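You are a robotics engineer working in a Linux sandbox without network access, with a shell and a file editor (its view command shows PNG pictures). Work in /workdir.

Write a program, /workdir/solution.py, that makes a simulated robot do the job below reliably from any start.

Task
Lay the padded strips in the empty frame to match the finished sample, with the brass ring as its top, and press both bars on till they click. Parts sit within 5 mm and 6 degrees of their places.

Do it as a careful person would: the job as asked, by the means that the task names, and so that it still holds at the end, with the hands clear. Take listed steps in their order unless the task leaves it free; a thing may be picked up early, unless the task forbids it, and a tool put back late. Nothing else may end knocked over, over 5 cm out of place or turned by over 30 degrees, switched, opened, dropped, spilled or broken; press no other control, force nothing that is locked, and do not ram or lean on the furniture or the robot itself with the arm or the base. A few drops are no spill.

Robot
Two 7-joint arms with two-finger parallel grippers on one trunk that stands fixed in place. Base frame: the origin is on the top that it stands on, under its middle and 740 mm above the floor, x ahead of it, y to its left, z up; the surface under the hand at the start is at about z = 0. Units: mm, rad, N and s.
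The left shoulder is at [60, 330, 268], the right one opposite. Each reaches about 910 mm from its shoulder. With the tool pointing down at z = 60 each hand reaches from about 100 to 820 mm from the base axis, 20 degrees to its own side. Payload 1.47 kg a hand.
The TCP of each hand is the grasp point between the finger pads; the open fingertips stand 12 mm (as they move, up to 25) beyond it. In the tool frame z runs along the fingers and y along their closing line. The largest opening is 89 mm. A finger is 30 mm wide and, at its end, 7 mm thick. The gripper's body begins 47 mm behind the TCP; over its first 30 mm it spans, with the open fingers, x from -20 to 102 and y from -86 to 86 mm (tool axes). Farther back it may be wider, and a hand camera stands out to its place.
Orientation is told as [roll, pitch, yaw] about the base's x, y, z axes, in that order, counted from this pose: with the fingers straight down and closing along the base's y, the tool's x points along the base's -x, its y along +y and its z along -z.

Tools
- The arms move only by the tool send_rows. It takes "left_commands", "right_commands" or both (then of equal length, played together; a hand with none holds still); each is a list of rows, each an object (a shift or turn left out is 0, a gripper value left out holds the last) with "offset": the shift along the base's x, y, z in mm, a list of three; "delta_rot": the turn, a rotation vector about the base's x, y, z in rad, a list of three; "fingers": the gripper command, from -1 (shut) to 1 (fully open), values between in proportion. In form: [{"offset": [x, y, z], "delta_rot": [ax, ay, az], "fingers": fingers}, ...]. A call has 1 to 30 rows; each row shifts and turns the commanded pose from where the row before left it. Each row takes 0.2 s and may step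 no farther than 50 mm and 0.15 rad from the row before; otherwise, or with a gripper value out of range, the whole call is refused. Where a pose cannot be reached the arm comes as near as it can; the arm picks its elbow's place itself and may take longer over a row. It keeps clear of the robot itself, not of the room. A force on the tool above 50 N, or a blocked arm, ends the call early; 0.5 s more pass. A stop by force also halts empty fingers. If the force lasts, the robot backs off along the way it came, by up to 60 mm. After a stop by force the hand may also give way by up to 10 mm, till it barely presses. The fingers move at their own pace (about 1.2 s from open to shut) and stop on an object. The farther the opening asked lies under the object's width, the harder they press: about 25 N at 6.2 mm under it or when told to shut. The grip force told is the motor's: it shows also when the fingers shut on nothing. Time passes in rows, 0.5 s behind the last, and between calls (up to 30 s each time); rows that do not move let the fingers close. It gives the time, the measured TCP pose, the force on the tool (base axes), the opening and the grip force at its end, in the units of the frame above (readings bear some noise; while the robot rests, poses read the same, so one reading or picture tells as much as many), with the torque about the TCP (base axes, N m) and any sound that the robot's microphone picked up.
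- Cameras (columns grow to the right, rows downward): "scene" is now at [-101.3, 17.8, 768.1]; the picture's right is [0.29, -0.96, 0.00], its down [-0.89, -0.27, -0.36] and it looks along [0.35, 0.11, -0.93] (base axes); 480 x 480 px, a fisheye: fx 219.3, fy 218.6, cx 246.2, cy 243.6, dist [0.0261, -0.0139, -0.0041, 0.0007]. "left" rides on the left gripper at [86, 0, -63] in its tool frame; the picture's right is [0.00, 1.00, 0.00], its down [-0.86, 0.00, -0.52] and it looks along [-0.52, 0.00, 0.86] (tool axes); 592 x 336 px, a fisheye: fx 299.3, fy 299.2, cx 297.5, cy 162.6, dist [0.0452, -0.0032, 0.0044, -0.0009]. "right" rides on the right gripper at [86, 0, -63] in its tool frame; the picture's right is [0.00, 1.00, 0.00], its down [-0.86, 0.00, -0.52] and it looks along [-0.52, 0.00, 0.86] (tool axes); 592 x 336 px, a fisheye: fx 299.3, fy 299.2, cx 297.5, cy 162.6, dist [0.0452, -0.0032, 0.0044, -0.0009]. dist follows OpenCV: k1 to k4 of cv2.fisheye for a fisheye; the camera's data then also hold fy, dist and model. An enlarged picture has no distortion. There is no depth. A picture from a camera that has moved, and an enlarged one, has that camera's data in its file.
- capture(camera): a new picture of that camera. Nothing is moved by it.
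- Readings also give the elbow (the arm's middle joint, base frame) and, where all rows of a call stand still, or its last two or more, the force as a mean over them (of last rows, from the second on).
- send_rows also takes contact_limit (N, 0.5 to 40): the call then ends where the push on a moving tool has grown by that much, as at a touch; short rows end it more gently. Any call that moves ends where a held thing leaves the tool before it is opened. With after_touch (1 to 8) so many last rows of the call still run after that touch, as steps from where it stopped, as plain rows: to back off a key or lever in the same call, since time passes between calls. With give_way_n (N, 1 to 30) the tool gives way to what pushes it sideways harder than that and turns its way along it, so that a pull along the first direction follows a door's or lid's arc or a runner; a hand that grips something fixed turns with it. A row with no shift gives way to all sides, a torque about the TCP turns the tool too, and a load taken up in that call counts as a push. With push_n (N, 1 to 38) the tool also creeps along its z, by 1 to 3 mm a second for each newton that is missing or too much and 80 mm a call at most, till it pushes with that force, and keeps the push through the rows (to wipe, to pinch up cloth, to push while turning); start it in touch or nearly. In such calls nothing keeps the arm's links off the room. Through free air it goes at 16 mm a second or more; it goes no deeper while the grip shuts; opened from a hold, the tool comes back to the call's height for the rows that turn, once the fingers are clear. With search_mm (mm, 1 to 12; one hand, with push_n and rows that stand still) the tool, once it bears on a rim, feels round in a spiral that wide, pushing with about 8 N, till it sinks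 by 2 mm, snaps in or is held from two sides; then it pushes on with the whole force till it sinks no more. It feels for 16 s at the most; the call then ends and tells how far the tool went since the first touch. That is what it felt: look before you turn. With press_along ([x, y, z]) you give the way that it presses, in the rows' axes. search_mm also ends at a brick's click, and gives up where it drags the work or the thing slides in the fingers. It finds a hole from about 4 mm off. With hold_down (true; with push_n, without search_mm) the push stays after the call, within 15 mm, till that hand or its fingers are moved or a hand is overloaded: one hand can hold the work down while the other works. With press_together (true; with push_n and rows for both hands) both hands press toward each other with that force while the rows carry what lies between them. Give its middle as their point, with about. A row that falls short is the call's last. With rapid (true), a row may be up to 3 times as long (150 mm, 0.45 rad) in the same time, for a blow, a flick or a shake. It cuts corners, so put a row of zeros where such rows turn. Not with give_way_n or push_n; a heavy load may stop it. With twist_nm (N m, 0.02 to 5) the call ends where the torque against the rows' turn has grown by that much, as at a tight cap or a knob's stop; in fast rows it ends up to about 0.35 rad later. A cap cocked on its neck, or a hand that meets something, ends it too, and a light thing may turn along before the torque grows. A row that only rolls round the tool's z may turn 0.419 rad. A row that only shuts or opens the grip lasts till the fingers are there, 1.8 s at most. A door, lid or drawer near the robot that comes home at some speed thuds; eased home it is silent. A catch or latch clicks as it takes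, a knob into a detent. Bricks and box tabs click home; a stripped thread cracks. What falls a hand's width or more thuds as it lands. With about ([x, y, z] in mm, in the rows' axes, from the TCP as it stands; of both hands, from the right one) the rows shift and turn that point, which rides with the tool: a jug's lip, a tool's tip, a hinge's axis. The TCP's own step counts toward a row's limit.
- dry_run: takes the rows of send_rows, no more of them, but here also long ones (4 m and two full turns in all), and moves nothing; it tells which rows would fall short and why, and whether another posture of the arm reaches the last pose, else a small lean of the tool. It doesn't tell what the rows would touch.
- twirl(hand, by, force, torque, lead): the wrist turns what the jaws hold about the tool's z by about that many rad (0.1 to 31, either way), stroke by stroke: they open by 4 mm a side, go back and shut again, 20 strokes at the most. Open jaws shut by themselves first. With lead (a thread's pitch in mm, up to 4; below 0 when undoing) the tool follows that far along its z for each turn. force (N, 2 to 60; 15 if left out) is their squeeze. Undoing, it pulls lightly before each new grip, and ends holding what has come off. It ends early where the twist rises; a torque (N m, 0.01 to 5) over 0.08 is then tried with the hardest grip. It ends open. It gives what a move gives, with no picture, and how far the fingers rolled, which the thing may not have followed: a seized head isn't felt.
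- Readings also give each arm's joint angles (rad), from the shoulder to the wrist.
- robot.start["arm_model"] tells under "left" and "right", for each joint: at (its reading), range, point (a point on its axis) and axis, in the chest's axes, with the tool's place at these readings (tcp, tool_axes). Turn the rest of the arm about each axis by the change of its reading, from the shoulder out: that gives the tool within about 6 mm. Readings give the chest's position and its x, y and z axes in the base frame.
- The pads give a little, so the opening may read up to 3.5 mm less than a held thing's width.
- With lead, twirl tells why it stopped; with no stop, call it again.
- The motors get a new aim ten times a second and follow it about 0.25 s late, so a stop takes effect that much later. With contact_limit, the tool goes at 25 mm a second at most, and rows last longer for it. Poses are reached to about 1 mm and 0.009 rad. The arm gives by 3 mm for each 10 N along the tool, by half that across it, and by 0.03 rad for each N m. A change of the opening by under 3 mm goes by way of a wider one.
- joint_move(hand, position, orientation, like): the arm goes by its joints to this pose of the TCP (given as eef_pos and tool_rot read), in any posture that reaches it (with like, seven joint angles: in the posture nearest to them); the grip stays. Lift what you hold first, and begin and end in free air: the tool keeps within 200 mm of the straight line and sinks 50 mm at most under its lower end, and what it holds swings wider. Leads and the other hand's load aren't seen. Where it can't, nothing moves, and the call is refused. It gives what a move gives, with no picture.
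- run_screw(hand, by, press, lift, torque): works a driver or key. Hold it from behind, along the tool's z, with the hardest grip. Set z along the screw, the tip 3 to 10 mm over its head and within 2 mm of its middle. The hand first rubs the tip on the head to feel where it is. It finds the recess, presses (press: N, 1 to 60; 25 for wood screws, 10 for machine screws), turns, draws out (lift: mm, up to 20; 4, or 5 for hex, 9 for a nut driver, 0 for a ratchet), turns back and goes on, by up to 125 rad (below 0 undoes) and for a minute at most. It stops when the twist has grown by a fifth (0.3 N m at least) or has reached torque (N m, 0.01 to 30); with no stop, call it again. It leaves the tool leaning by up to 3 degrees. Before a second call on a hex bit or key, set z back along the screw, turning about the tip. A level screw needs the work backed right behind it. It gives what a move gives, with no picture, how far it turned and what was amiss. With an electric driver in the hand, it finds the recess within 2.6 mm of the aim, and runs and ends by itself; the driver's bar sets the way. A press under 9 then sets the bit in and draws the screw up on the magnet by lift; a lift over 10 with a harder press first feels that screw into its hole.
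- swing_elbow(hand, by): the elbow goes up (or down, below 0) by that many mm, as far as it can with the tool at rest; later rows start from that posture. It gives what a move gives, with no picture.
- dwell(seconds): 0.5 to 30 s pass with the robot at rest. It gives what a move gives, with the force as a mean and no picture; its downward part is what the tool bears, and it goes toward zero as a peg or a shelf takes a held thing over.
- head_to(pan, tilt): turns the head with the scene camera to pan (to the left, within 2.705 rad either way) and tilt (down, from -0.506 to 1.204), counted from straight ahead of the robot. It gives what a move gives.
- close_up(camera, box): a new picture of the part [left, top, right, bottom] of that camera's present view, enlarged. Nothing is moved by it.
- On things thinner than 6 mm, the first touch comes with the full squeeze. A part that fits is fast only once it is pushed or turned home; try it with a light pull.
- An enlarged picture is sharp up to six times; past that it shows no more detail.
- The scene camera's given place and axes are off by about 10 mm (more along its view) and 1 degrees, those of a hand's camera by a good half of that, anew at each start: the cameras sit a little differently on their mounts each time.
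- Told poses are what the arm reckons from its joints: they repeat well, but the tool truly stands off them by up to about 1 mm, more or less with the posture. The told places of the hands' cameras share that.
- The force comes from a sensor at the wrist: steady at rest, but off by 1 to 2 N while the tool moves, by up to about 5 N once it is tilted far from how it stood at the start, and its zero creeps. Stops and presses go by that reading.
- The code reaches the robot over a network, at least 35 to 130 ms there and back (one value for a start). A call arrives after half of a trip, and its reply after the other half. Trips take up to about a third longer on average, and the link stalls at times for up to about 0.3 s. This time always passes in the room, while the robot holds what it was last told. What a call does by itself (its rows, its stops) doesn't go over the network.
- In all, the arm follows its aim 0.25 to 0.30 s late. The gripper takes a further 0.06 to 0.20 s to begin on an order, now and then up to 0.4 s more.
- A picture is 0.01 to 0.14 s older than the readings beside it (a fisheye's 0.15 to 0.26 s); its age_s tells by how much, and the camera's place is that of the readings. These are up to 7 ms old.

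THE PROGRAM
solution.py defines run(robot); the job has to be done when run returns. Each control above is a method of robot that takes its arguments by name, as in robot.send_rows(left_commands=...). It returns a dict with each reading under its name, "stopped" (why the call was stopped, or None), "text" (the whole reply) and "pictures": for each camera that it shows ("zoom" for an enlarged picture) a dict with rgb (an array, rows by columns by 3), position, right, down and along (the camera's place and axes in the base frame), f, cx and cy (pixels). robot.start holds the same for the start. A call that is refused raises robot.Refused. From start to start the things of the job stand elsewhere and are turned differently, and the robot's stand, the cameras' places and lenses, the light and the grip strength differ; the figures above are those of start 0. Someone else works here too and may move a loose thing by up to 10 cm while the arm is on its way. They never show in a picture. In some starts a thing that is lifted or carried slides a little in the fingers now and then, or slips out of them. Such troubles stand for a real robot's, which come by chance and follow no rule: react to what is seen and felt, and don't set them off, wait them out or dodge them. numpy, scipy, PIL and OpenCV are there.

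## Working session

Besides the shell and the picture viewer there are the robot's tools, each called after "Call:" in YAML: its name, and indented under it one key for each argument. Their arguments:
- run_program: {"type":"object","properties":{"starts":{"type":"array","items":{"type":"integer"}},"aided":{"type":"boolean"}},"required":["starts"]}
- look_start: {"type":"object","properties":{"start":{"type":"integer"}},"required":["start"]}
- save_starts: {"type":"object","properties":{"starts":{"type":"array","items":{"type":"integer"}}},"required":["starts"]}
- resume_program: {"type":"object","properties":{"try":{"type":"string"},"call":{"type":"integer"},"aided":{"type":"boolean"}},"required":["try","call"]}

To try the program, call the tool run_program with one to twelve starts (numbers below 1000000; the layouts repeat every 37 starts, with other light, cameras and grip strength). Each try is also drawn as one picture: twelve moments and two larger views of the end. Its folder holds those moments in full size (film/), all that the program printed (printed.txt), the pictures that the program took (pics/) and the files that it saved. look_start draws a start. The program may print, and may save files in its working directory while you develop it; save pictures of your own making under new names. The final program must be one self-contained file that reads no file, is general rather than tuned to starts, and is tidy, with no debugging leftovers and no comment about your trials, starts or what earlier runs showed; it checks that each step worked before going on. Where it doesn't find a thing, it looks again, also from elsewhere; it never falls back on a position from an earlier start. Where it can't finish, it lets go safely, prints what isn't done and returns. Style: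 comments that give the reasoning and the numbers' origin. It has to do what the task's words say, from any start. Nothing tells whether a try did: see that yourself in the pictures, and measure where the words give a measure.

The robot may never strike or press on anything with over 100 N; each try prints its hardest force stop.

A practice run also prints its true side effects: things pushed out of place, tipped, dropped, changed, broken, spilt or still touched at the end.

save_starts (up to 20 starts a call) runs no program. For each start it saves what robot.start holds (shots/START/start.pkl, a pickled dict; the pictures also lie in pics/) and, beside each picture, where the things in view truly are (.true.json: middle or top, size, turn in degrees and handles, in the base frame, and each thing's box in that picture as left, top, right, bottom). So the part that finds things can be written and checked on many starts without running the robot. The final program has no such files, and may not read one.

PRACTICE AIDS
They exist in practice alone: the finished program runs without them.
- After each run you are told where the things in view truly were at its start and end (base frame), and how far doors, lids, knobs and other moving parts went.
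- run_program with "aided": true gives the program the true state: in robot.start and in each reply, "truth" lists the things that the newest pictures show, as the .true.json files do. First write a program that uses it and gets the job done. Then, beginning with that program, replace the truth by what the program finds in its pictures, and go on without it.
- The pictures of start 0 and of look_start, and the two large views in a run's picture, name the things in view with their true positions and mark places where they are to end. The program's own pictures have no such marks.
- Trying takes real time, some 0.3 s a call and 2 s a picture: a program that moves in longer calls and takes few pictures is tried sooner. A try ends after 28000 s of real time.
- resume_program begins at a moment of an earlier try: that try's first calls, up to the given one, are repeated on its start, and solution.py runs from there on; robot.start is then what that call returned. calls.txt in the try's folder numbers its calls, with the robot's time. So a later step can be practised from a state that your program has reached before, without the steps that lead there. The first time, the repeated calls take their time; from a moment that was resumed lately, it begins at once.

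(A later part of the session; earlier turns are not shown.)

```bash
cd /workdir; cat src/a_base.py src/b_arm.py src/f_run.py src/z_debug.py
```

```text
"""Lays a log-cabin patchwork of padded strips in a frame and presses its two bars on.

Units are mm, rad, N and s; places are in the robot's base frame unless a name says otherwise.

The frame has about a millimetre of play, while the arm stops up to a millimetre off its aim.
So no strip is aimed straight into its slot: each is held by its top edge, lowered a little
off its place, slid against what already lies there, and only then let go.
"""
import copy
import itertools
from dataclasses import dataclass, replace

import cv2
import numpy as np
from scipy.ndimage import gaussian_filter
from scipy.optimize import linear_sum_assignment, minimize
from scipy.sparse.csgraph import dijkstra
from scipy.spatial.transform import Rotation
from scipy.stats import theilslopes

X, Y, Z = np.eye(3)
HANDS = ("left", "right")

# The tool's axes with the fingers straight down and no turn, as the task defines them.
DOWN = np.diag([-1.0, 1.0, -1.0])


class Trouble(Exception):
    """A step didn't work; the caller looks again and tries another way."""


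class Refusal(Trouble):
    """The robot refused a call, so nothing has moved."""


# A picture that shows next to nothing can also leave a fit without anything to go by.
FAILURES = (Trouble, ValueError, IndexError, cv2.error)


# ---------------------------------------------------------------------------- geometry

def turn(axis, angle):
    """The rotation matrix about a unit axis."""
    return cv2.Rodrigues(np.asarray(axis, float) * angle)[0]


def rotvec(R):
    return Rotation.from_matrix(R).as_rotvec()


def unit(v):
    return v / np.linalg.norm(v, axis=-1, keepdims=True)


def wrap(angle):
    return (angle + np.pi) % (2 * np.pi) - np.pi


class Pose:
    """A place p and axes R (as columns)."""

    def __init__(self, p=(0, 0, 0), R=None):
        self.p = np.array(p, float)
        self.R = np.eye(3) if R is None else np.array(R, float)

    @staticmethod
    def flat(x, y, z, yaw):
        return Pose((x, y, z), turn(Z, yaw))

    def __matmul__(self, other):
        return Pose(self(other.p), self.R @ other.R)

    def __call__(self, points):
        return np.asarray(points, float) @ self.R.T + self.p

    def inv(self):
        return Pose(-self.R.T @ self.p, self.R.T)

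    def shifted(self, by):
        return Pose(self.p + by, self.R)

    def nudged(self, six):
        """Shifted along and turned about its own axes."""
        return self @ Pose(six[:3], turn(six[3:], 1.0))

    @property
    def yaw(self):
        return np.arctan2(self.R[1, 0], self.R[0, 0])

    def level(self):
        """At the same place with z straight up; x runs as before, or as y did if x stood upright."""
        along = self.R[:, int(abs(self.R[2, 0]) > 0.7)]
        return Pose.flat(*self.p, np.arctan2(along[1], along[0]))


def box_points(low, high, count=2):
    """A grid through a box; with count 2, its corners."""
    return np.array(list(itertools.product(*np.linspace(low, high, count).T)))


# Directions all round, which stand for a ball's surface.
BALL = unit(box_points((-1, -1, -1), (1, 1, 1), 4))
# The same for the eighth of a ball that rounds a corner.
ROUNDING = unit(np.vstack([np.eye(3), [(1, 1, 1)], *itertools.permutations((0.87, 0.5, 0))]))


def box_distance(points, low, high):
    """Signed distance of points from a box that lies along their axes."""
    d = np.maximum(np.subtract(low, points), np.subtract(points, high))
    return np.linalg.norm(np.maximum(d, 0), axis=-1) + np.minimum(d.max(-1), 0)


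def skin(low, high, radius, count=900):
    """Points all over a rounded box, their normals, and the area that each stands for."""
    size, points, areas = high - low, [], []
    # They are crowded on and toward the ends, as only those tell the place along the box.
    shares, crowding = (4, 1, 1) / size, 0.6 * (size[0] > 60)
    for axis, side in itertools.product(range(3), (0, 1)):
        k = np.arange(int(count * shares[axis] / shares.sum() / 2))
        # Steps of the golden ratio spread any number of points evenly.
        p = np.insert(np.stack([(k + 0.5) / len(k), (k * 0.618034 + 0.3) % 1], 1), axis, side, 1)
        t, pull = np.pi * (2 * p[:, 0] - 1), crowding * (axis > 0)
        p[:, 0] += pull * np.sin(t) / (2 * np.pi)
        points.append(low + p * size)
        areas.append(size.prod() / size[axis] / len(k) * (1 + pull * np.cos(t)))
    points = np.vstack(points)
    core = np.clip(points, low + radius, high - radius)
    normals = unit(points - core)
    areas = np.concatenate(areas) * radius ** 2 / ((points - core) ** 2).sum(1)
    return [a.astype(np.float32) for a in (core + radius * normals, normals, areas)]


def solve(residuals, x, spread, rounds=3, noise=0.5):
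    """Gauss-Newton from x that heeds little what lies far out (Cauchy weights).

    Each unknown is believed to lie within its spread of zero. Errors along an edge go
    together, so all the points count only as much as 40 independent ones would.
    """
    x, spread = np.array(x, float), np.asarray(spread, float)
    for _ in range(rounds):
        r = residuals(x)
        J = np.stack([(residuals(x + step) - r) / 1e-3 for step in np.diag(spread * 1e-3)], 1)
        scale = max(noise, np.median(np.abs(r))) * 2
        w = 40 / len(r) / noise ** 2 / (1 + (r / scale) ** 2)
        x -= spread * np.linalg.solve(J.T * w @ J + np.eye(len(x)), J.T * w @ r + x / spread)
    return x


# ---------------------------------------------------------------------------- the parts

# Sizes measured on the parts; heights count from the table.
WIDE, HIGH, SQUARE = 20.0, 18.0, 32.0   # a strip's width and height; the middle patch's side
PLATE, INSET = 1.5, 2.0                 # its backing's thickness, and how far that stands back
FLOOR, RAIL, TRAY = 6.0, 14.0, 8.0      # the frame's felt, the top of its rails, a tray's top
INNER, OUTER = 96.5, 112.2              # half the frame's width inside and outside its rails
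RING = 126.0                            # from the frame's middle to the ring's
PEG_ALONG, PEG_ACROSS = 82.0, 104.5     # the four pegs, on the ring's rail and the one opposite
PEG = 8.0                               # how far they stand up from the rails
BAR = (225.0, 26.0, 18.0)               # a bar's length, its cap's width, its height
STEM, CAP = 14.4, 6.0                   # the width of a bar's stem and its cap's thickness
CLUTTER = 36.0                          # nothing loose on the table stands higher


class Part:
    """A strip or a bar. Its own x runs along it, its z toward its padded face or cap."""

    def __init__(self, colour, size, slot):
        self.colour, self.size, self.slot = colour, np.array(size, float), slot
        self.half = self.size / 2
        self.is_bar, self.is_square = colour == "brown", bool(size[0] == size[1])
        self.pose = None       # where it was last seen
        self.done = self.clicked = False
        self.mirages = []      # places where a closer look showed something else or nothing
        self.eyes = []         # where the hands' cameras have looked at it from
        self.searched = 1.0    # for each place, the chance that a search there has missed it
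        self.failed = []       # grasps that the arm didn't get into
        self.shoved = []       # where the fingers have gone down to push it
        self.put = []          # where it has been put down; if that is needed again, not there
        self.misfits = 0       # how often it didn't go into its place
        self.pushes = 0        # how often it was found lying almost in its place
        self.doubts = 0        # how often a look at it wasn't believed; each makes the next milder
        self.misgrips = 0      # how often in a row the fingers found another width than they should
        self.fell = False      # it may lie any way up
        self.felt = None       # the width that a grip found instead of the one expected
        self.facing = np.zeros(2)   # where its face should look, if it was tipped onto its side
        # Each is a rounded body on a plain foot: the cap on the stem, the pad on the backing.
        x, y, z = self.half
        if self.is_bar:
            self.waist, radius, foot = z - CAP, 1.5, (x - 1, STEM / 2)
        else:
            self.waist, radius, foot = PLATE - z, 3.0, (x - INSET, y - INSET)
        self.foot = box_points((-foot[0], -foot[1], -z), (*foot, self.waist))
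        core = box_points((radius - x, radius - y, self.waist + radius), self.half - radius)
        signs = box_points((-1, -1, -1), (1, 1, 1))
        self.body = (core[:, None] + radius * signs[:, None] * ROUNDING).reshape(-1, 3)
        # The turns about its length in which it can rest; a bar's side leans on cap and stem.
        side = np.pi / 2 - self.is_bar * np.arctan2(y - foot[1], 2 * z - CAP + radius / 2)
        self.rolls = [turn(X, angle) for angle in (0, side, -side, np.pi)]
        self.skin = skin(Z * PLATE * (not self.is_bar) - self.half, self.half, radius)

    def __str__(self):
        return "a bar" if self.is_bar else f"the {self.colour} piece of {self.size[0]:.0f} mm"

    def below(self, R):
        """How far its lowest point lies under its middle when its axes are R."""
        return -(np.vstack([self.body, self.foot]) @ R[2]).min()

    def resting(self, x, y, R, ground):
        """Its pose with the axes R when it rests on the ground."""
        return Pose((x, y, ground + self.below(R)), R)

    def width(self, R):
        """What the fingers span: its sides or, if those are up and down, its face and backing."""
        if np.abs(R[2]).argmax() < 2:
            return self.size[2]
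        return STEM if self.is_bar and R[2, 2] < 0 else self.size[1]

    def footprint(self):
        """A level pose where it lies, and half its extent along those axes."""
        level = self.pose.level()
        return level, np.abs(level.R.T @ self.pose.R) @ self.half


def kind(part):
    """White and cream pass into each other with the light; their lengths tell them apart."""
    return "white" if part.colour == "cream" else part.colour


def upright(pose):
    return pose.R[2, 2] > 0.75


# ---------------------------------------------------------------------------- the arms

# Straight up, an arm is out of the other's way and hides little from the scene camera.
PARKED = np.array([0.8, -0.1, 0.0, 0.6, 0.0, 0.5, 0.0])

# The links as chains of balls, read off pictures of the arm standing straight up:
# the joint that carries it, from, to (from the shoulder, y toward the other arm) and radius.
LINKS = [(1, (0, 0, 0), (0, 10, 0), 55), (2, (0, 75, 0), (0, 60, 100), 52),
         (2, (0, 60, 100), (0, 0, 170), 50), (3, (0, 0, 170), (52, 0, 293), 52),
         (4, (52, -70, 293), (-25, -65, 320), 48), (4, (-25, -65, 320), (-25, -30, 430), 46),
         (4, (-25, -30, 430), (-25, 0, 500), 46), (5, (-25, 0, 500), (-25, -10, 635), 45),
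         (5, (-25, -10, 635), (-25, -50, 635), 45), (6, (-25, 0, 635), (-101, 0, 635), 45),
         (6, (-101, 0, 635), (-101, 0, 740), 42)]


def chain(a, b, radius):
    """Balls (x, y, z, radius) along a line, no farther apart than their radius."""
    count = int(np.linalg.norm(np.subtract(b, a)) / radius) + 2
    return np.linspace((*a, radius), (*b, radius), count)


# The scene camera's pole, with its foot and the bracket above that.
POLE = np.vstack([chain((0, 0, 5), (0, 0, 30), 48), chain((0, 0, 60), (0, 0, 100), 30),
                  chain((-50, 0, 102), (45, 0, 102), 26), chain((0, 0, 120), (-130, 0, 760), 22)])


NO_LOAD = np.zeros((0, 4))
CAMERA = np.array([86.0, 0, -63])   # a hand camera's place in the tool's axes


def fingertip(opening):
    """How far the tips stand beyond the TCP: each finger swings on a link of 55 mm."""
    return np.sqrt(55 ** 2 - ((opening - 18) / 2) ** 2) - 30.04


def straight_down(tool):
    """The tool's axes if it pointed straight down with its fingers closing the same way."""
    return turn(Z, np.arctan2(-tool.R[0, 1], tool.R[1, 1])) @ DOWN


def hand_balls(opening):
    """The gripper with its camera as balls in the tool's axes."""
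    tip, y = fingertip(opening), opening / 2
    balls = [(0, 0, -75, 35), (0, 0, -110, 40), (88, 0, -68, 18), (55, 0, -85, 20),
             (-38, 0, -90, 20)]
    for s in (1, -1):
        balls += [(x, s * (y + 3.5), tip - 3.5, 3.5) for x in (-11.5, 0, 11.5)]
        balls += [(x, s * (y + 7), tip - 24, 7) for x in (-8, 8)]
        balls += [(0, s * (y + 14), tip - 45, 14), (0, s * (y + 26), -50, 16)]
    return np.array(balls, float)


def in_sight(tool, points):
    """Which points a hand's camera shows well: within its picture and short of the fingers."""
    x, y, z = np.moveaxis(tool.inv()(points) - CAMERA, -1, 0)
    return (-x > 0.03 * z) & (-x < 0.74 * z) & (np.abs(y) < 1.1 * z)


def ball_gaps(a, b):
    """For each set of balls in a, the least gap to any ball in b."""
    apart = np.sqrt(np.maximum((a[..., :3] ** 2).sum(-1)[..., None] + (b[:, :3] ** 2).sum(-1)
                               - 2 * a[..., :3] @ b[:, :3].T, 0))
    return (apart - a[..., 3:] - b[:, 3]).min((-1, -2))


def box_gaps(balls, boxes):
    """For each set of balls, the least gap to any of the boxes (pose, low, high)."""
    gaps = [(box_distance(pose.inv()(balls[..., :3]), low, high) - balls[..., 3]).min(-1)
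            for pose, low, high in boxes]
    return np.min(gaps + [np.full(balls.shape[:-2], 1e3)], 0)


class Arm:
    """One arm: what it can reach, what it would meet, and its moves."""

    def __init__(self, robot, hand, readings, furniture):
        self.robot, self.hand, self.readings, self.furniture = robot, hand, readings, furniture
        model = robot.start["arm_model"][hand]
        chest = Pose(robot.start["chest position"], np.array(robot.start["chest axes"]).T)
        self.limits = np.array(model["range"]).T
        self.points, self.axes = chest(model["point"]), unit(np.array(model["axis"]) @ chest.R.T)
        self.tcp = chest @ Pose(model["tcp"], np.array(model["tool_axes"]).T)
        # The model is told for the start's angles; move it to where all angles are zero.
        R, p = self.links(-np.array([model["at"]]))
        self.points = np.einsum("ijk,ik->ij", R[0, :7], self.points) + p[0, :7]
        self.axes = np.einsum("ijk,ik->ij", R[0, :7], self.axes)
        self.tcp = Pose(p[0, 7], R[0, 7]) @ self.tcp
        self.shoulder = self.points[0]
        inward = (1, -np.sign(self.shoulder[1]), 1)
        chains = [chain(self.shoulder + np.multiply(a, inward),
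                        self.shoulder + np.multiply(b, inward), r) for _, a, b, r in LINKS]
        self.link_balls = np.vstack(chains)
        self.link_of = np.concatenate([[link[0]] * len(c) for link, c in zip(LINKS, chains)])
        self.column = chain((*self.shoulder[:2], 45), self.shoulder, 50)
        self.foot = np.array([(*(self.shoulder * (1, 1, 0) + 50 * turn(Z, a) @ X), 14)
                              for a in np.arange(0, 2 * np.pi, np.pi / 8)])
        self.other = None
        self.mount = np.zeros(6)      # the correction of its camera's told place
< truncated lines 331-405 >
...   ((links + p[:, self.link_of], self.link_balls[:, 3]), (in_hand, hand[:, 3]))]

    def body(self, q=None):
        links, hand = self.balls((self.q if q is None else q)[None], self.opening)
        return np.vstack([self.foot, self.column, links[0], hand[0]])

    def clearance(self, q, opening, load=None):
        """The gap to the furniture and to the robot itself, with the other arm parked."""
        links, hand = self.balls(q, opening, load)
        moving = np.concatenate([links, hand], 1)
        forearm = np.concatenate([links[:, self.link_of >= 5], hand], 1)
        # The controller keeps a hand up to 31 mm off the arms' columns, by how it is turned.
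        column = np.minimum(ball_gaps(forearm, self.column), ball_gaps(moving, self.other.column))
        # The furniture is known from the scene camera only, to about 10 mm.
        return np.min([box_gaps(moving, self.furniture) - 10,
                       column - 31, ball_gaps(hand, self.foot),
                       ball_gaps(moving, np.vstack([POLE, self.other.body(PARKED)])) - 8,
                       (links[..., 2] - links[..., 3]).min(1) - CLUTTER], 0)

    def feasible(self, poses, opening, load=None):
        q, reached = self.postures(poses)
        gaps = np.full(len(q), -1e3)
        if reached.any():
            gaps[reached] = self.clearance(q[reached], opening, load)
        return q, gaps

    def call(self, control, **arguments):
        try:
            reply = getattr(self.robot, control)(**arguments)
        except self.robot.Refused as why:
            raise Refusal(f"{control} was refused: {why}") from None
        self.readings.update(reply)
        self.clicks += any(line.startswith("heard") and ("snap" in line or "click" in line)
                           for line in reply["text"].splitlines())
        return reply

    def move(self, *poses, opening=None, step=30.0, **options):
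        """In straight lines through the poses, step mm a row; the fingers move meanwhile."""
        rows, last = [], self.aim
        for pose in poses:
            shift, twist = pose.p - last.p, rotvec(pose.R @ last.R.T)
            count = int(max(np.linalg.norm(shift) / step, np.linalg.norm(twist) / 0.1)) + 1
            rows += [{"offset": (shift / count).tolist(), "delta_rot": (twist / count).tolist()}
                     for _ in range(count)]
            last = pose
        if opening is not None:
            rows[0]["fingers"] = opening / 44.5 - 1
        reply = self.call("send_rows", **{self.hand + "_commands": rows}, **options)
        strayed = np.linalg.norm(self.pose.p - last.p) > 4
        self.aim = self.pose if reply["stopped"] or strayed else last
        if not options and (reply["stopped"] or strayed):
            raise Trouble(f"the {self.hand} arm fell short: {reply['stopped']}")
        return reply

    def feel(self, pose, newtons=4.0, step=4.0):
        """Slowly to the pose, stopping at a touch; tells whether it got there freely."""
        reply = self.move(pose, step=step, contact_limit=newtons)
        return not reply["stopped"] and np.linalg.norm(self.pose.p - pose.p) < 3

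    def settle(self, pose, within=0.35):
        """The joints stick about a millimetre short of their aim, so it aims past by the miss."""
        rest = self.force
        for _ in range(3):
            shift, twist = pose.p - self.pose.p, rotvec(pose.R @ self.pose.R.T)
            if (max(np.abs(shift).max(), 80 * np.abs(twist).max()) < within
                    or np.linalg.norm(self.force - rest) > 5):
                break
            self.move(Pose(self.aim.p + shift, turn(twist, 1.0) @ self.aim.R))

    def grip(self, opening):
        self.call("send_rows", **{self.hand + "_commands": [{"fingers": opening / 44.5 - 1}]})

    def passable(self, a, b, margin):
        """Whether the joints can go straight from a to b, no nearer to things than at its ends."""
        q = np.linspace(a, b, int(np.abs(b - a).max() / 0.04) + 2)
        gaps, hand = self.clearance(q, self.opening), self.balls(q, self.opening)[1]
        heights = (hand[..., 2] - hand[..., 3]).min(1)
        R, p = self.links(q)
        tcp = R[:, 7] @ self.tcp.p + p[:, 7]
        # The last two are joint_move's own bounds of 200 and 50 mm, with a margin.
        return (gaps.min() > min(margin, gaps[0], gaps[-1]) - 2
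                and heights.min() > min(CLUTTER + 10, heights[0], heights[-1]) - 2
                and np.linalg.norm(tcp - np.linspace(tcp[0], tcp[-1], len(q)), axis=1).max() < 180
                and tcp[:, 2].min() > min(tcp[0, 2], tcp[-1, 2]) - 40)

    def stopovers(self, goal, many):
        """Postures above and beside the straight way to goal, to go round by."""
        straight, nodes = np.linspace(self.q, goal, 3 if many else 5), []
        for q in straight:
            out = (self.tool_at(q).p - self.shoulder) * (1, 1, 0)
            spots = [out, 380 * unit(out)]
            if many:
                # Drawn in or swung aside, a long part has room to turn clear of the easel.
                spots += [270 * unit(out)] + [0.85 * turn(Z, a) @ out for a in (0.3, -0.3)]
            found, reached = self.postures([
                Pose.flat(*(self.shoulder + spot)[:2], z, np.pi + np.arctan2(spot[1], spot[0]))
                @ Pose(R=DOWN) for spot in spots for z in (125, 210, 360)])
            nodes += [(*posture[:6], wrist) for posture in found[reached]
                      for wrist in (straight[:, 6] if many else q[6:])]
        nodes = np.array([PARKED, *nodes])
        return nodes[self.clearance(nodes, self.opening) > 10]

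    def route(self, goal, refused, many, margin):
        """The postures on the quickest free way to goal, or None; low ways are preferred."""
        if not refused and self.passable(self.q, goal, margin):
            return [goal]
        nodes = np.vstack([self.q, goal, self.stopovers(goal, many)])
        heights = np.array([self.tool_at(n).p[2] for n in nodes])
        # Seconds at 0.8 rad/s and one for each stop; a dropped part falls less from a low way.
        cost = np.abs(nodes[:, None] - nodes).max(-1) / 0.8 + 1 + heights / 200
        for leg in refused:
            cost[np.ix_(*(np.abs(nodes - end).max(1) < 0.15 for end in leg))] = np.inf
        checked = set()
        while True:
            total, before = dijkstra(cost, indices=0, return_predecessors=True)
            if np.isinf(total[1]):
                return None
            way = [1]
            while way[0]:
                way.insert(0, before[way[0]])
            # A blocked way is most often blocked near its ends, so those legs are tried first.
            legs = list(zip(way, way[1:]))
            for leg in legs[-1:] + legs[:-1]:
                if leg not in checked and not self.passable(*nodes[list(leg)], margin):
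                    cost[leg] = np.inf
                    break
                checked.add(leg)
            else:
                return list(nodes[way[1:]])

    def joint_move(self, q, pose=None):
        pose = pose or self.tool_at(q)
        rpy = Rotation.from_matrix(pose.R @ DOWN).as_euler("xyz")
        reply = self.call("joint_move", hand=self.hand, position=pose.p.tolist(),
                          orientation=rpy.tolist(), like=q.tolist())
        self.aim = self.pose if reply["stopped"] else pose
        if reply["stopped"]:
            raise Trouble(f"the {self.hand} arm was stopped: {reply['stopped']}")

    def go(self, goal, pose=None):
        """By a free way to the posture goal; round another way where a leg is refused."""
        refused = []
        while True:
            way = (self.route(goal, refused, False, 15) or self.route(goal, refused, True, 15)
                   or self.route(goal, refused, True, 0))
            if way is None:
                raise Trouble(f"the {self.hand} arm finds no free way")
            try:
                for k, q in enumerate(way, 1):
                    self.joint_move(q, pose if k == len(way) else None)
                return
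            except Refusal:
                refused.append((self.q, q))
                note("refused", self.pose, self.tool_at(q), q=self.q * 10, to=q * 10)
                if len(refused) == 3:
                    raise

    def park(self):
        if not self.parked:
            self.go(np.append(PARKED[:6], self.q[6] / 2))

    def travel(self, pose):
        """To the pose through free air, once the other arm is out of the way."""
        self.other.park()
        q, reached = self.postures([pose])
        if not reached[0]:
            raise Trouble(f"the {self.hand} arm can't reach {pose.p.round()}")
        self.go(q[0], pose)

    def look(self):
        """A picture from the hand, without what the fingers and the robot's own body hide."""
        # A picture is up to 0.26 s old, so the arm must have stood still for that long.
        self.call("dwell", seconds=0.5)
        view = View(self.robot.capture(camera=self.hand)["pictures"][self.hand], self.mount)
        y, tip = self.opening / 2, fingertip(self.opening)
        for s, (x, thick, back) in itertools.product((1, -1), ((16, 9, -1), (16, 19, 16),
                                                               (18, 30, 36), (20, 45, 52))):
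            view.block_box(self.pose, (-x, s * (y - 0.5), -45), (x, s * (y + thick), tip - back))
        body = np.vstack([POLE, self.foot, self.column, self.other.foot, self.other.column])
        view.block_balls(body[:, :3], body[:, 3])
        return view


def run(robot):
    job = Job(robot)
    job.work()
    job.leave()
    if not job.ready:
        print("Not done: the sample or the frame couldn't be made out, so nothing was laid.")
    elif job.left_over():
        print("Not done:", ", ".join(map(str, job.left_over())))
    else:
        print("All strips are laid and both bars are on.")

import time, pickle, os
T0 = time.time()
JOB = None
def fmt(v):
    if isinstance(v, Pose):
        R = v.R @ DOWN if v.R[2, 2] < -0.3 else v.R
        return "<%s|%s>" % (" ".join("%.1f" % x for x in v.p), " ".join("%.3f" % x for x in Rotation.from_matrix(R).as_euler("xyz")))
    if isinstance(v, np.ndarray): return "[%s]" % " ".join("%.4g" % round(x, 3 if np.abs(v).max() < 0.2 else 1) for x in v.ravel())
    if isinstance(v, (float, np.floating)): return "%.2f" % v
    return str(v)
import builtins, traceback
def print(*a, **k):
    note("TROUBLE", *a)
    if a and isinstance(a[0], Exception) and not isinstance(a[0], Trouble): builtins.print(traceback.format_exc()[-900:])
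def note(*a, **k):
    builtins.print("%4.0f" % (JOB.readings["time"] if JOB else 0), "#%d" % CALLS[0], *map(fmt, a), *("%s=%s" % (n, fmt(v)) for n, v in k.items()), flush=True)
CALLS = [0]
class Spy:
    def __init__(s, robot): s._r = robot; s.start = robot.start; s.Refused = robot.Refused
    def __getattr__(s, name):
        f = getattr(s._r, name)
        def g(**k):
            CALLS[0] += 1
            r = f(**k)
            if name in ('capture', 'close_up'):
                TRUTH['n'] = TRUTH.get('n', 2) + 1
                if 'truth' in r: TRUTH['t'] = r['truth']
            extra = [l for l in r['text'].split('\n') if not (l.startswith(('left_', 'right_', 'chest', 'head', 'time')) or 'joints allow' in l or l.startswith('stops so far'))]
            extra = [e for e in extra if 'changed by as much' not in e]
            if name in ('send_rows', 'joint_move') and extra: note('   ', name, [e[:18] if 'changed by as much' in e else e[:150] for e in extra])
            return r
        return g
def save(job, name):
    r = job.robot; job.robot = None
    for a in job.arms: a.robot = None
    ch = job.chart; v = ch.views; ch.views = []; like = ch.like; ch.like = {'wood': like['wood']}
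    pts = ch.points; ch.points = pts.astype(np.float32)
    def plain(o):
        if isinstance(o, Pose): return ('Pose', o.p, o.R)
        if isinstance(o, (list, tuple)): return type(o)(plain(x) for x in o)
        return o
    st = dict(frame=plain(job.frame), sample=plain(job.sample), lay=job.lay, furniture=plain(job.furniture), scene_mount=job.scene_mount,
              parts=[(p.colour, p.size, plain(p.slot), plain(p.pose), p.done) for p in job.parts],
              arms=[(a.mount, a.tip_error, plain(a.aim)) for a in job.arms], call=CALLS[0],
              start={k: v for k, v in r.start.items() if k != 'pictures'}, wood=(like['wood'] * 255).astype(np.uint8), tray=(like['tray'] * 255).astype(np.uint8), seen=ch.seen)
    pickle.dump(st, open(name + '.pkl', 'wb'))
    ch.views = v; ch.like = like; ch.points = pts
    job.robot = r
    for a in job.arms: a.robot = r
def load(robot, path):
    st = pickle.load(open(path, 'rb'))
    def rich(o):
        if isinstance(o, tuple) and len(o) == 3 and isinstance(o[0], str): return Pose(o[1], o[2])
        if isinstance(o, (list, tuple)): return type(o)(rich(x) for x in o)
        return o
    now = robot.start; robot.start = {**st['start'], **{k: v for k, v in now.items() if k != 'arm_model'}}
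    job = Job(robot); job.frame = rich(st['frame']); job.sample = rich(st['sample']); job.lay = st['lay']; job.furniture[:] = rich(st['furniture']); job.scene_mount = st['scene_mount']
    for c, size, slot, pose, done in st['parts']:
        p = Part(c, BAR if c == 'brown' else size, rich(slot)); p.pose = rich(pose); p.done = done; job.parts.append(p)
        if p.is_bar: p.slot = Pose((0, np.sign(p.slot.p[1]) * PEG_ACROSS, RAIL + BAR[2] / 2))
    for a, (m, t, aim) in zip(job.arms, st['arms']): a.mount, a.tip_error, a.aim = m, t, rich(aim)
    ch = Chart.__new__(Chart); xs, ys = np.arange(-40, 820, 2.5), np.arange(-1020, 1020, 2.5)
    ch.points = np.stack([*np.meshgrid(xs, ys, indexing='ij'), np.full((len(xs), len(ys)), 16.)], -1); ch.like = {k: st.get(k, 0 * st['wood']) / np.float32(255) for k in ('wood', 'tray')}; ch.seen = st['seen']; ch.views = []
    job.ready = True; job.chart = ch; CALLS[0] = st['call']
    return job
TRUTH = {}
def true_of(part, pose):
    T = [t for t in TRUTH.get('t', []) if abs(t['size'][0] - part.size[0]) < 3 or part.is_bar]
    if not T: return None
    t = min(T, key=lambda t: np.linalg.norm(t['centre'] - pose.p))
    return "%s,%s,%s" % (t['centre'], t['yaw'], t['tilt'])
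ND = [0]
def dump(kind, views, part, guess, **k):
    ND[0] += 1
    pickle.dump(dict(kind=kind, views=[(v.call, v.pose.p, v.pose.R, np.packbits(v.clear > 0)) for v in views], colour=part and part.colour, size=part and part.size, guess=(guess.p, guess.R),
                     truth=TRUTH.get('t'), **{n: (v.p, v.R) if isinstance(v, Pose) else v for n, v in k.items()}), open('d%03d_%s.pkl' % (CALLS[0], kind), 'wb'))
_vi = View.__init__
def _init(s, picture, *a):
    _vi(s, picture, *a); s.call = TRUTH.get('n')
View.__init__ = _init

def peek(arm, part):
    if 'truth' in arm.robot.start:
        arm.robot.capture(camera=arm.hand)
        note('peek', arm.pose, arm.opening, arm.force, true_of(part, arm.pose))
```

```bash
cd /workdir; sed -n 95,180p src/b_arm.py; sed -n 1,400p src/e_job.py
```

```text
        self.column = chain((*self.shoulder[:2], 45), self.shoulder, 50)
        self.foot = np.array([(*(self.shoulder * (1, 1, 0) + 50 * turn(Z, a) @ X), 14)
                              for a in np.arange(0, 2 * np.pi, np.pi / 8)])
        self.other = None
        self.mount = np.zeros(6)      # the correction of its camera's told place
        self.tip_error = 0.0          # how much farther its tips reach than the camera says
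        self.load = NO_LOAD           # what it carries, as balls in the tool's axes
        self.clicks = 0               # how many the microphone has picked up during its moves
        self.aim = self.pose          # the pose last commanded; rows count from there

    @property
    def pose(self):
        R = Rotation.from_euler("xyz", self.readings[self.hand + "_tool_rot"]).as_matrix()
        return Pose(self.readings[self.hand + "_eef_pos"], R @ DOWN)

    @property
    def q(self):
        return np.array(self.readings[self.hand + "_joint angles"])

    @property
    def opening(self):
        return float(np.clip(self.readings[self.hand + "_gripper_width"], 0, 89))

    @property
    def force(self):
        return np.array(self.readings[self.hand + "_ft_force"])

    @property
    def parked(self):
        return np.abs(self.q - PARKED)[:6].max() < 0.25

    def links(self, q):
        """How each link is turned and shifted from the zero posture, for many postures."""
        R, p = [np.tile(np.eye(3), (len(q), 1, 1))], [np.zeros((len(q), 3))]
        for point, axis, angle in zip(self.points, self.axes, q.T):
            K, angle = np.cross(np.eye(3), axis), angle[:, None, None]
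            step = np.eye(3) + np.sin(angle) * K + (1 - np.cos(angle)) * (K @ K)
            p.append(p[-1] + np.einsum("nij,nj->ni", R[-1], point - step @ point))
            R.append(R[-1] @ step)
        return np.stack(R, 1), np.stack(p, 1)

    def tool_at(self, q):
        R, p = self.links(q[None])
        return Pose(p[0, 7], R[0, 7]) @ self.tcp

    def postures(self, poses):
        """Joint angles for each pose with the elbow upright, and whether they reach it well."""
        goal_p, goal_R = np.array([t.p for t in poses]), np.array([t.R for t in poses])
        out = goal_p - 200 * goal_R[:, :, 2] - self.shoulder
        bearing = np.arctan2(out[:, 1], out[:, 0])
        yaw = np.arctan2(-goal_R[:, 0, 1], goal_R[:, 1, 1])
        q = np.tile([0, 0.3, 0, 1.8, 0, 1.0, 0], (len(poses), 1))
        q[:, 0], q[:, 6] = np.sign(self.axes[0, 2]) * np.array([bearing,
                                                                wrap(np.pi - yaw + bearing)])
        for _ in range(22):
            R, p = self.links(q)
            tcp = R[:, 7] @ self.tcp.p + p[:, 7]
            twist = np.cross(R[:, 7] @ self.tcp.R, goal_R, axis=1).sum(2) / 2
            error = np.hstack([(goal_p - tcp) / 300, twist])
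            axes = np.einsum("nijk,ik->nij", R[:, :7], self.axes)
            levers = tcp[:, None] - np.einsum("nijk,ik->nij", R[:, :7], self.points) - p[:, :7]
            Jt = np.concatenate([np.cross(axes, levers) / 300, axes], 2)
            Jt[:, 2] = 0
            step = (Jt @ np.linalg.solve(Jt.transpose(0, 2, 1) @ Jt + 1e-3 * np.eye(6),
                                         error[..., None]))[..., 0]
            q += step / np.maximum(np.abs(step).max(1, keepdims=True) / 0.4, 1)
        q[:, 6] = wrap(q[:, 6])
        # Close to a joint's end or with a straight arm, rows make the elbow swing far out.
        room = np.minimum(q - self.limits[0], self.limits[1] - q)
        return q, ((np.abs(error).max(1) < 1e-3) & (room.min(1) > 0.12) & (room[:, 6] > 0.2)
                   & (q[:, 3] > 0.62) & (np.abs(q[:, 4]) < 2))

    def balls(self, q, opening, load=None):
        """The balls of the links and those of the hand with its load, for many postures."""
        R, p = self.links(q)
        hand = np.vstack([hand_balls(opening), self.load if load is None else load])
        links = np.einsum("nijk,ik->nij", R[:, self.link_of], self.link_balls[:, :3])
        in_hand = self.tcp(hand[:, :3]) @ R[:, 7].transpose(0, 2, 1) + p[:, 7:]
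        return [np.dstack([centres, np.tile(radii, (len(q), 1))]) for centres, radii in
                ((links + p[:, self.link_of], self.link_balls[:, 3]), (in_hand, hand[:, 3]))]

    def body(self, q=None):
        links, hand = self.balls((self.q if q is None else q)[None], self.opening)
        return np.vstack([self.foot, self.column, links[0], hand[0]])

    def clearance(self, q, opening, load=None):


# ---------------------------------------------------------------------------- the job

DEPTH = 5.5       # how far the tips reach down a strip's sides; it drops that far when let go
ASIDE = 3.5       # how far off its place a strip is lowered: more than all errors together
OVERRUN = 0.4     # how far past its place it is slid, which closes up the ones before it
DEEP = 10.0       # the same for a part that is to be tipped: loosened, it still stays between them
TIPPED = 0.65     # how far it is tipped in the hand; the lower finger then just clears the table
SWEEP = 24.0      # the level stroke with which the upper finger rolls it the rest of the way
HOVER = 112.0     # from this height the hand's camera sees all four rails
SNAP = 1.5        # how far a bar sinks as it clicks, felt with the fingertips
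DIP = 8.0         # in a tight gap, how much lower one end is held than the middle
STEPS = 24        # allowed for one part; it needs two, and two more each time it is put down
TOP = FLOOR + HIGH
LEANS = (0, 0.3, -0.3, 0.45, -0.45, 0.6, -0.6, 0.85, -0.85)   # of a hand, to get past the robot


@dataclass
class Grasp:
    arm: Arm
    part: Part
    tool: Pose
    held: Pose      # the part in the tool's axes
    width: float    # of the part between the fingers
    opening: float  # of the fingers on their way down
    direct: bool    # held like this, the part can go straight to its place
    slid: bool = False    # it may hang lower or more aslant than held says
    tries: int = 0        # how often it has set out for its place in this hold


def load_of(part, held):
    """A held part as balls in the tool's axes."""
    radius = part.half[2] + 2
    ends = held([(radius - 2 - part.half[0], 0, 0), (part.half[0] + 2 - radius, 0, 0)])
    return chain(*ends, radius)


def near_any(point, places):
    return any(np.linalg.norm((point - place)[:2]) < 28 for place in places)


def lifted(tool, by):
    """Drawn back along the fingers."""
    return tool.shifted(-by * tool.R[:, 2])


class Job:
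    def __init__(self, robot):
        self.robot, self.readings, self.furniture = robot, dict(robot.start), []
        self.arms = [Arm(robot, hand, self.readings, self.furniture) for hand in HANDS]
        self.arms[0].other, self.arms[1].other = self.arms[::-1]
        self.scene_mount = np.zeros(6)
        self.frame = self.sample = self.lay = self.chart = self.holding = None
        self.parts, self.ready = [], False

    # ------------------------------------------------------------------------ finding things

    def scene(self, box=None):
        if box is None:
            return View(self.robot.capture(camera="scene")["pictures"]["scene"], self.scene_mount)
        reply = self.robot.close_up(camera="scene", box=[int(np.clip(v, 0, 480)) for v in box])
        return View(reply["pictures"]["zoom"], self.scene_mount)

    def block_sample(self, view):
        view.block_box(self.sample, (-130, -150, -50), (130, 150, 20))

    def read_the_sample(self):
        """Looks up the pattern, enlarged so that its seams show."""
        for pan in (0.0, 0.3, -0.3):
            # At this tilt the picture's middle rows hold the whole table and the easel.
            self.robot.head_to(pan=pan, tilt=1.1)
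            self.robot.dwell(seconds=0.5)
            u, v = find_sample(self.scene())
            found = read_sample(self.scene((u - 45, v - 45, u + 45, v + 45)))
            if found:
                break
        else:
            raise Trouble("the sample can't be made out")
        if pan:
            self.robot.head_to(pan=0.0, tilt=1.1)
            self.robot.dwell(seconds=0.5)
        self.sample, self.lay, colours = found
        self.parts = []
        for n, x, y, length, along_x in cabin():
            along = self.lay @ (X if along_x else Y)
            slot = Pose(self.lay @ (x, y, FLOOR + HIGH / 2), np.array([along, np.cross(Z, along), Z]).T)
            self.parts.append(Part(colours[n], (length, WIDE if n else SQUARE, HIGH), slot))
        for side in (1, -1):
            self.parts.append(Part("brown", BAR, Pose((0, side * PEG_ACROSS, RAIL + BAR[2] / 2))))

    def survey(self):
        """Charts the table from the scene camera, with both arms out of the way."""
        for arm in self.arms:
            arm.park()
        views = [self.scene(box) for box in ((50, 135, 260, 345), (146, 120, 346, 320),
                                             (232, 135, 442, 345))]
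        body = np.vstack([POLE] + [arm.body() for arm in self.arms])
        for view in views:
            view.block_balls(body[:, :3], body[:, 3] + 8)
            self.block_sample(view)
        self.chart = Chart(views, (-40, -1020), (820, 1020))
        # The easel: the leaning sample with all behind it, and the ledge that it stands on.
        foot = Pose.flat(*self.sample.p[:2], 0, np.arctan2(*self.sample.R[1::-1, 0]))
        self.furniture[:] = self.chart.find_walls() + [
            (self.sample, (-118, -125, -200), (118, 145, 8)), (foot, (-105, -75, 0), (105, 150, 35))]

    def calibrate(self, arm):
        """Finds the hand camera's true place, and with it the frame's; then feels for the felt."""
        for _ in range(3):
            bearing = np.arctan2(*(self.frame.p - arm.shoulder)[1::-1])
            views, turns = [], (0.5, 1.7, 2.9, 4.1, 5.5)
            for k, psi in enumerate(turns):
                z = (215, 150)[k % 2]
                # The camera's axis leans 0.55 rad back toward the tool.
                poses = [Pose.flat(*self.frame.p[:2], z, bearing + psi + more)
                         @ Pose(X * (CAMERA[0] - 0.42 * (z + 50)), DOWN) for more in (0, 0.25, -0.25)]
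                poses = [p.shifted(-back * turn(Z, bearing) @ X) for back in (0, 50, 100) for p in poses]
                good = np.flatnonzero(arm.feasible(poses, arm.opening)[1] > 10)
                if len(good):
                    arm.travel(poses[good[0]])
                    views.append(arm.look())
                    if len(views) == 1:
                        self.spot_frame(views[0])
            found = len(views) >= 3 and fit_mount(views, self.frame)
            if found:
                arm.mount, self.frame = found
                break
            self.survey()
            self.spot_frame(self.chart)
        else:
            raise Trouble(f"the {arm.hand} hand's views of the frame don't agree")
        R = turn(Z, -0.3) @ straight_down(arm.pose)
        poses = [Pose(self.frame.p + (FLOOR + fingertip(0)) * Z + back * turn(Z, bearing) @ X, R)
                 for back in (0, -60, 60)]
        good = np.flatnonzero(arm.feasible(poses, 0)[1] > 5)
        if len(good):
            touch = poses[good[0]]
            arm.travel(lifted(touch, 70))
            arm.move(lifted(touch, 10), opening=0)
            arm.grip(0)
            if not arm.feel(lifted(touch, -4), 2.5, step=1.5):
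                arm.tip_error = np.clip(arm.pose.p[2] - touch.p[2], -2.5, 2.5)
            arm.move(lifted(touch, 90), opening=34)

    def spot_frame(self, source):
        """Finds the frame roughly in a chart or a view, wherever it lies there."""
        if isinstance(source, View):
            self.block_sample(source)
            source = Chart([source], self.frame.p[:2] - 260, self.frame.p[:2] + 260)
        found = source.find_frame()
        if found is None:
            return False
        frame, ring_seen = found
        # Once the work has begun, a yellow piece in the hand could pass for the ring.
        if self.ready or not ring_seen:
            if self.frame is None:
                return False
            quarters = np.round(wrap(self.frame.yaw - frame.yaw) / (np.pi / 2))
            frame = slid(frame, (0, 0, quarters * np.pi / 2))
        self.frame = frame
        return True

    def check_frame(self, arm, view):
        """Measures the frame anew: sliding strips in shifts it, and someone may have moved it."""
        covered = [np.sign(p.slot.p[1]) for p in self.parts if p.is_bar and p.done]
        found = fit_frame(view, self.frame, covered)
        if found is None:
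            poses = [arm.pose.shifted((0, 0, up)) for up in (120, 70)]
            for pose, gap in zip(poses, arm.feasible(poses, arm.opening)[1]):
                if gap > 5:
                    arm.move(pose)
                    self.spot_frame(arm.look())
                    break
            return False
        self.frame = found
        return True

    def blobs(self, chart, colour):
        """The chart's patches of a colour that may be loose parts."""
        allowed = self.free_table(chart.points)
        if colour == "brown":
            allowed &= (~chart.within(self.frame, np.array([OUTER, OUTER]), 9)
                        | chart.within(self.frame, np.array([INNER, INNER]), -12))
        if colour == "yellow":
            allowed &= ~chart.within(self.frame @ Pose(Y * RING), np.array([17, 17]))
        for part in self.parts:
            if part.done and kind(part) == colour:
                allowed &= ~chart.within(self.frame @ part.slot, part.half, 7)
        # A strip that fell may show its grey backing.
        turned_over = colour not in ("white", "brown") and any(
            part.fell and not part.done and kind(part) == colour for part in self.parts)
        return chart.blobs(colour, allowed) + (self.blobs(chart, "white") if turned_over else [])

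    def assign(self, chart, parts):
        """Gives these parts the chart's patches that suit their lengths and are no other's."""
        for colour in {kind(part) for part in parts}:
            wanted = [part for part in parts if kind(part) == colour]
            others = [p for p in self.parts if kind(p) == colour and p.pose and p not in wanted]
            blobs = [b for b in self.blobs(chart, colour)
                     if not near_any(b.pose.p, [p.pose.p for p in others if not p.done])]
            # The further columns stand for not being seen: a misfit of 30 mm is as likely.
            cost = np.hstack([np.full((len(wanted), len(blobs)), 99.0), np.full((len(wanted),) * 2, 30.0)])
            for (i, part), (j, blob) in itertools.product(enumerate(wanted), enumerate(blobs)):
                short = part.size[0] - blob.length
                if not near_any(blob.pose.p, part.mirages):
                    cost[i, j] = 12 + short / 10 if blob.cut and short > 12 else abs(short)
            for i, j in zip(*linear_sum_assignment(cost)):
                if j < len(blobs):
                    wanted[i].pose = Pose(blobs[j].pose.p * (1, 1, 0) + 13 * Z, blobs[j].pose.R)

    def resurvey(self):
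        """Finds all loose parts anew; those out of the scene camera's sight keep their places."""
        self.survey()
        loose = [p for p in self.parts if not p.done and (
            p.pose is None or self.chart.seen[self.chart.within(Pose(p.pose.p), p.half)].all())]
        for part in loose:
            part.pose = None
        self.assign(self.chart, loose)

    def search(self, part):
        """Takes a few wide views with the hands, first of what the scene camera can't see."""
        points = self.chart.points[::8, ::8]
        # The parts are laid out for both hands to reach, round the frame.
        likely = np.where(self.chart.seen[::8, ::8], 0.05, 1.0) * self.free_table(points)
        likely *= np.exp(-(np.linalg.norm(points - self.frame.p, axis=-1) / 600) ** 4)
        poses = [Pose.flat(x, y, 250, yaw) @ Pose(R=DOWN) for x, y, yaw in itertools.product(
            range(100, 700, 110), range(-690, 700, 115), np.arange(8) * np.pi / 4)]
        sights = np.array([in_sight(pose, points) for pose in poses])
        free = np.array([arm.feasible(poses, arm.opening)[1] > 15 for arm in self.arms])
        for _ in range(5):
            worth = (sights * likely * part.searched).sum((1, 2)) * free
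            # The arm that is down already is preferred, as a change of arms takes long.
            worth *= [[0.5 if arm.parked else 1] for arm in self.arms]
            k, i = np.unravel_index(worth.argmax(), worth.shape)
            part.searched = part.searched * np.where(sights[i], 0.5, 1)
            self.arms[k].travel(poses[i])
            view, middle = self.view_for(part, self.arms[k]), poses[i].p[:2]
            part.searched *= np.where(sights[i] & view.shows(view.project(points)), 0.05, 1)
            self.assign(Chart([view], middle - 340, middle + 340),
                        [p for p in self.left_over() if p.pose is None])
            if part.pose:
                return
        # It may have been passed over after all; those places get another and milder look.
        part.mirages.clear()
        part.doubts += 1
        raise Trouble(f"{part} is nowhere to be seen")

    def view_for(self, part, arm):
        """A hand's view without the sample and the laid strips that could be taken for the part."""
        view = arm.look()
        self.block_sample(view)
        for other in self.parts:
            if other.done and kind(other) == kind(part):
                view.block_box(self.frame @ other.slot, -other.half - 2, other.half + 2)
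        return view

    def look_at(self, part, margin=20.0, opposite=None):
        """A view of the part and that much round it: if it can be had, close, aslant and broadside.

        Broadside, a long strip fits into the picture and shows which of its sides is cloth.
        Each view is taken from a new place, as glare or a shadow may have spoilt the last.
        """
        level, half = part.footprint()
        points = level(box_points(-(half + margin) * (1, 1, 0), (half + margin) * (1, 1, 0), 5))
        # How high the tool stands; how far the camera is behind and beside the part, by its height.
        z, slant, side, yaw = np.array(list(itertools.product(
            (115, 170, 250), (0.5, 0.25, 0.7), (0, 0.45, -0.45), np.arange(16) * np.pi / 8))).T
        height = z - CAMERA[2] - HIGH
        places = np.stack([CAMERA[0] - slant * height, side * height, z], 1)
        poses = [Pose.flat(*level.p[:2], 0, level.yaw + a) @ Pose(p, DOWN) for a, p in zip(yaw, places)]
        eyes = np.array([pose(CAMERA) for pose in poses])
        across = level.inv()(eyes)[:, 1] / height
        if opposite is None:
            across = np.abs(across)
        else:
            across *= -np.sign(level.inv()(opposite.pose.p)[1])
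        liking = (25 * np.mean([in_sight(pose, points) for pose in poses], 1) - z / 60
                  + 10 * np.minimum(across, 0.45) - 3 * np.abs(slant - 0.5) - 2 * np.abs(side))
        for eye in part.eyes:
            liking -= 3 * np.exp(-((eyes - eye) ** 2).sum(1) / 70 ** 2)
        grasp, ways = self.best_grasp(part), []
        for arm in self.arms:
            q, gaps = arm.feasible(poses, arm.opening)
            effort = np.abs(q - arm.q).max(1) / 2 + 3 * (grasp is not None and grasp.arm is not arm)
            ways += [(effort[i] - liking[i], arm.hand, i, arm) for i in np.flatnonzero(gaps > 10)]
        if not ways:
            raise self.mirage(part, f"no hand can look at {part}")
        *_, i, arm = min(ways)
        part.eyes.append(eyes[i])
        note("look", arm.hand, z=z[i], slant=slant[i], side=side[i], across=across[i])
        arm.travel(poses[i])
        return self.view_for(part, arm)

    def in_frame(self, point):
        return np.abs(self.frame.inv()(point)[:2]).max() < OUTER + 10

    def guesses(self, part, view):
        """Level poses and lengths to start from: the last known, and the view's patches."""
        around, eye = part.pose.p[:2], view.pose.p
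        yield part.pose.level(), part.size[0]
        for blob in self.blobs(Chart([view], around - 240, around + 240), kind(part)):
            short, fell_in = part.size[0] - blob.length, self.in_frame(blob.pose.p)
            if short > -60 and (short < 45 or blob.cut or fell_in):
                # Its middle is half-way up a tray's step, or else it fell on the strips in the frame.
                for z in (13, 33)[:1 + fell_in]:
                    place = eye + (blob.pose.p - eye) * (eye[2] - z - 3) / (eye[2] - Chart.HEIGHT)
                    yield Pose(place - 3 * Z, blob.pose.R), blob.length

    def locate(self, part, view):
        """Finds the part in a hand's view near where it was last seen, telling it by its length."""
        fits = [Patch([view], part, guess).fit(length) for guess, length in self.guesses(part, view)]
        note("locate", part, *[(fmt(f.pose), fmt(f.length), fmt(f.score), min(f.ends)) for f in fits])
        # Parts bear out 0.7 of their area or more.
        fits = [fit for fit in fits if fit.score > max(0.4, 0.6 - 0.07 * part.doubts)
                and not near_any(fit.pose.p, part.mirages)]
        # One view doesn't tell the height, which leaves the length open by up to 10 mm.
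        suiting = [fit for fit in fits if abs(fit.length - part.size[0]) < 12 + 4 * part.doubts]
        if suiting:
            part.pose = max(suiting, key=lambda fit: (
                fit.score + 0.15 * min(fit.ends) - abs(fit.length - part.size[0]) / 50
                - np.linalg.norm(fit.pose.p - part.pose.p) / 500)).pose
            return True
        for fit in fits:
            if near_any(fit.pose.p, [part.pose.p]) and min(fit.ends) > 0:
                self.exchange(part, fit)
        return False

    def exchange(self, part, fit):
        """Where what was taken for the part is another strip of its colour, the two change places."""
        for other in self.left_over():
            if other is not part and kind(other) == kind(part) and abs(other.size[0] - fit.length) < 8:
                part.mirages.append(fit.pose.p)
                elsewhere = other.pose and not near_any(other.pose.p, part.mirages)
                part.pose = other.pose if elsewhere else None
                other.pose, other.mirages = fit.pose, []
                raise Trouble(f"what was taken for {part} is {other}")

    def find(self, part):
        """Looks ever more widely until a hand's view shows the part; gives that view."""
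        if part.pose is None:
            self.resurvey()
        if part.pose is None:
            self.search(part)
        # Someone may have moved it by up to 100 mm.
        for margin in (20, 100):
            view = self.look_at(part, margin)
            if self.locate(part, view):
                return view
        raise self.mirage(part, f"{part} isn't where it seemed to be")

    @staticmethod
    def mirage(part, why):
        """Gives up the part's place, so that it is next looked for elsewhere."""
        part.mirages.append(part.pose.p)
        part.pose = None
        return Trouble(why)

    def measure(self, part):
        """Finds just how the part lies, and tells whether both its ends were seen."""
        views = [self.find(part)]
        grasp, guess = self.best_grasp(part), part.pose.level()
        # The view from just over the grasp is the most exact; after doubts others are tried too.
        if grasp and part.doubts % 3 < 2:
            self.approach(grasp, part)
            views.append(self.view_for(part, grasp.arm))
        else:
            views.append(self.look_at(part, opposite=views[0]))
        grounds = (0, FLOOR, RAIL, TOP) if self.in_frame(part.pose.p) else (0, TRAY)
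        while True:
            patch = Patch(views, part, guess).fit(part.size[0])
            fit = fit_lying(views, part, patch.pose, grounds)
            note("fit", part, fit.pose, q=patch.score, L=patch.length, o=fit.score, e=patch.ends, truth=true_of(part, fit.pose))
            dump("fit", views, part, guess)
            if min(patch.score, fit.score + 0.2) < max(0.4, 0.6 - 0.05 * part.doubts):
                part.doubts += 1
                raise Trouble(f"the views of {part} don't agree")
            part.pose, misfit = fit.pose, abs(patch.length - part.size[0])
            plain = upright(fit.pose) and not (part.is_bar and part.fell)
            if len(views) > 2 or (plain and min(patch.ends) > 0 and misfit < 6):
                break
            # A look from the other side shows a hidden end, and which side is the backing.
            views.append(self.look_at(part, opposite=views[0]))
        if misfit > 9:
            self.exchange(part, patch)
        if misfit > 9 + 3 * part.doubts:
            raise self.mirage(part, f"what was taken for {part} is {patch.length:.0f} mm long")
        return min(patch.ends) > 0 and misfit < 9

    # ------------------------------------------------------------------------ taking and moving

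    def slot_tools(self, part, held):
        """The tool's poses with the part in its place, either way round."""
        return [self.frame @ part.slot @ Pose(R=turn(Z, a)) @ held.inv() for a in (0, np.pi)]

    def overlooks(self, tool):
        """Poses turned like tool whose camera stands just inside the frame's nearest rail."""
        R = straight_down(tool)
        middle = self.frame.p + 32 * R[:, 0] + HOVER * Z
        toward = (tool.p - middle) * (1, 1, 0)
```

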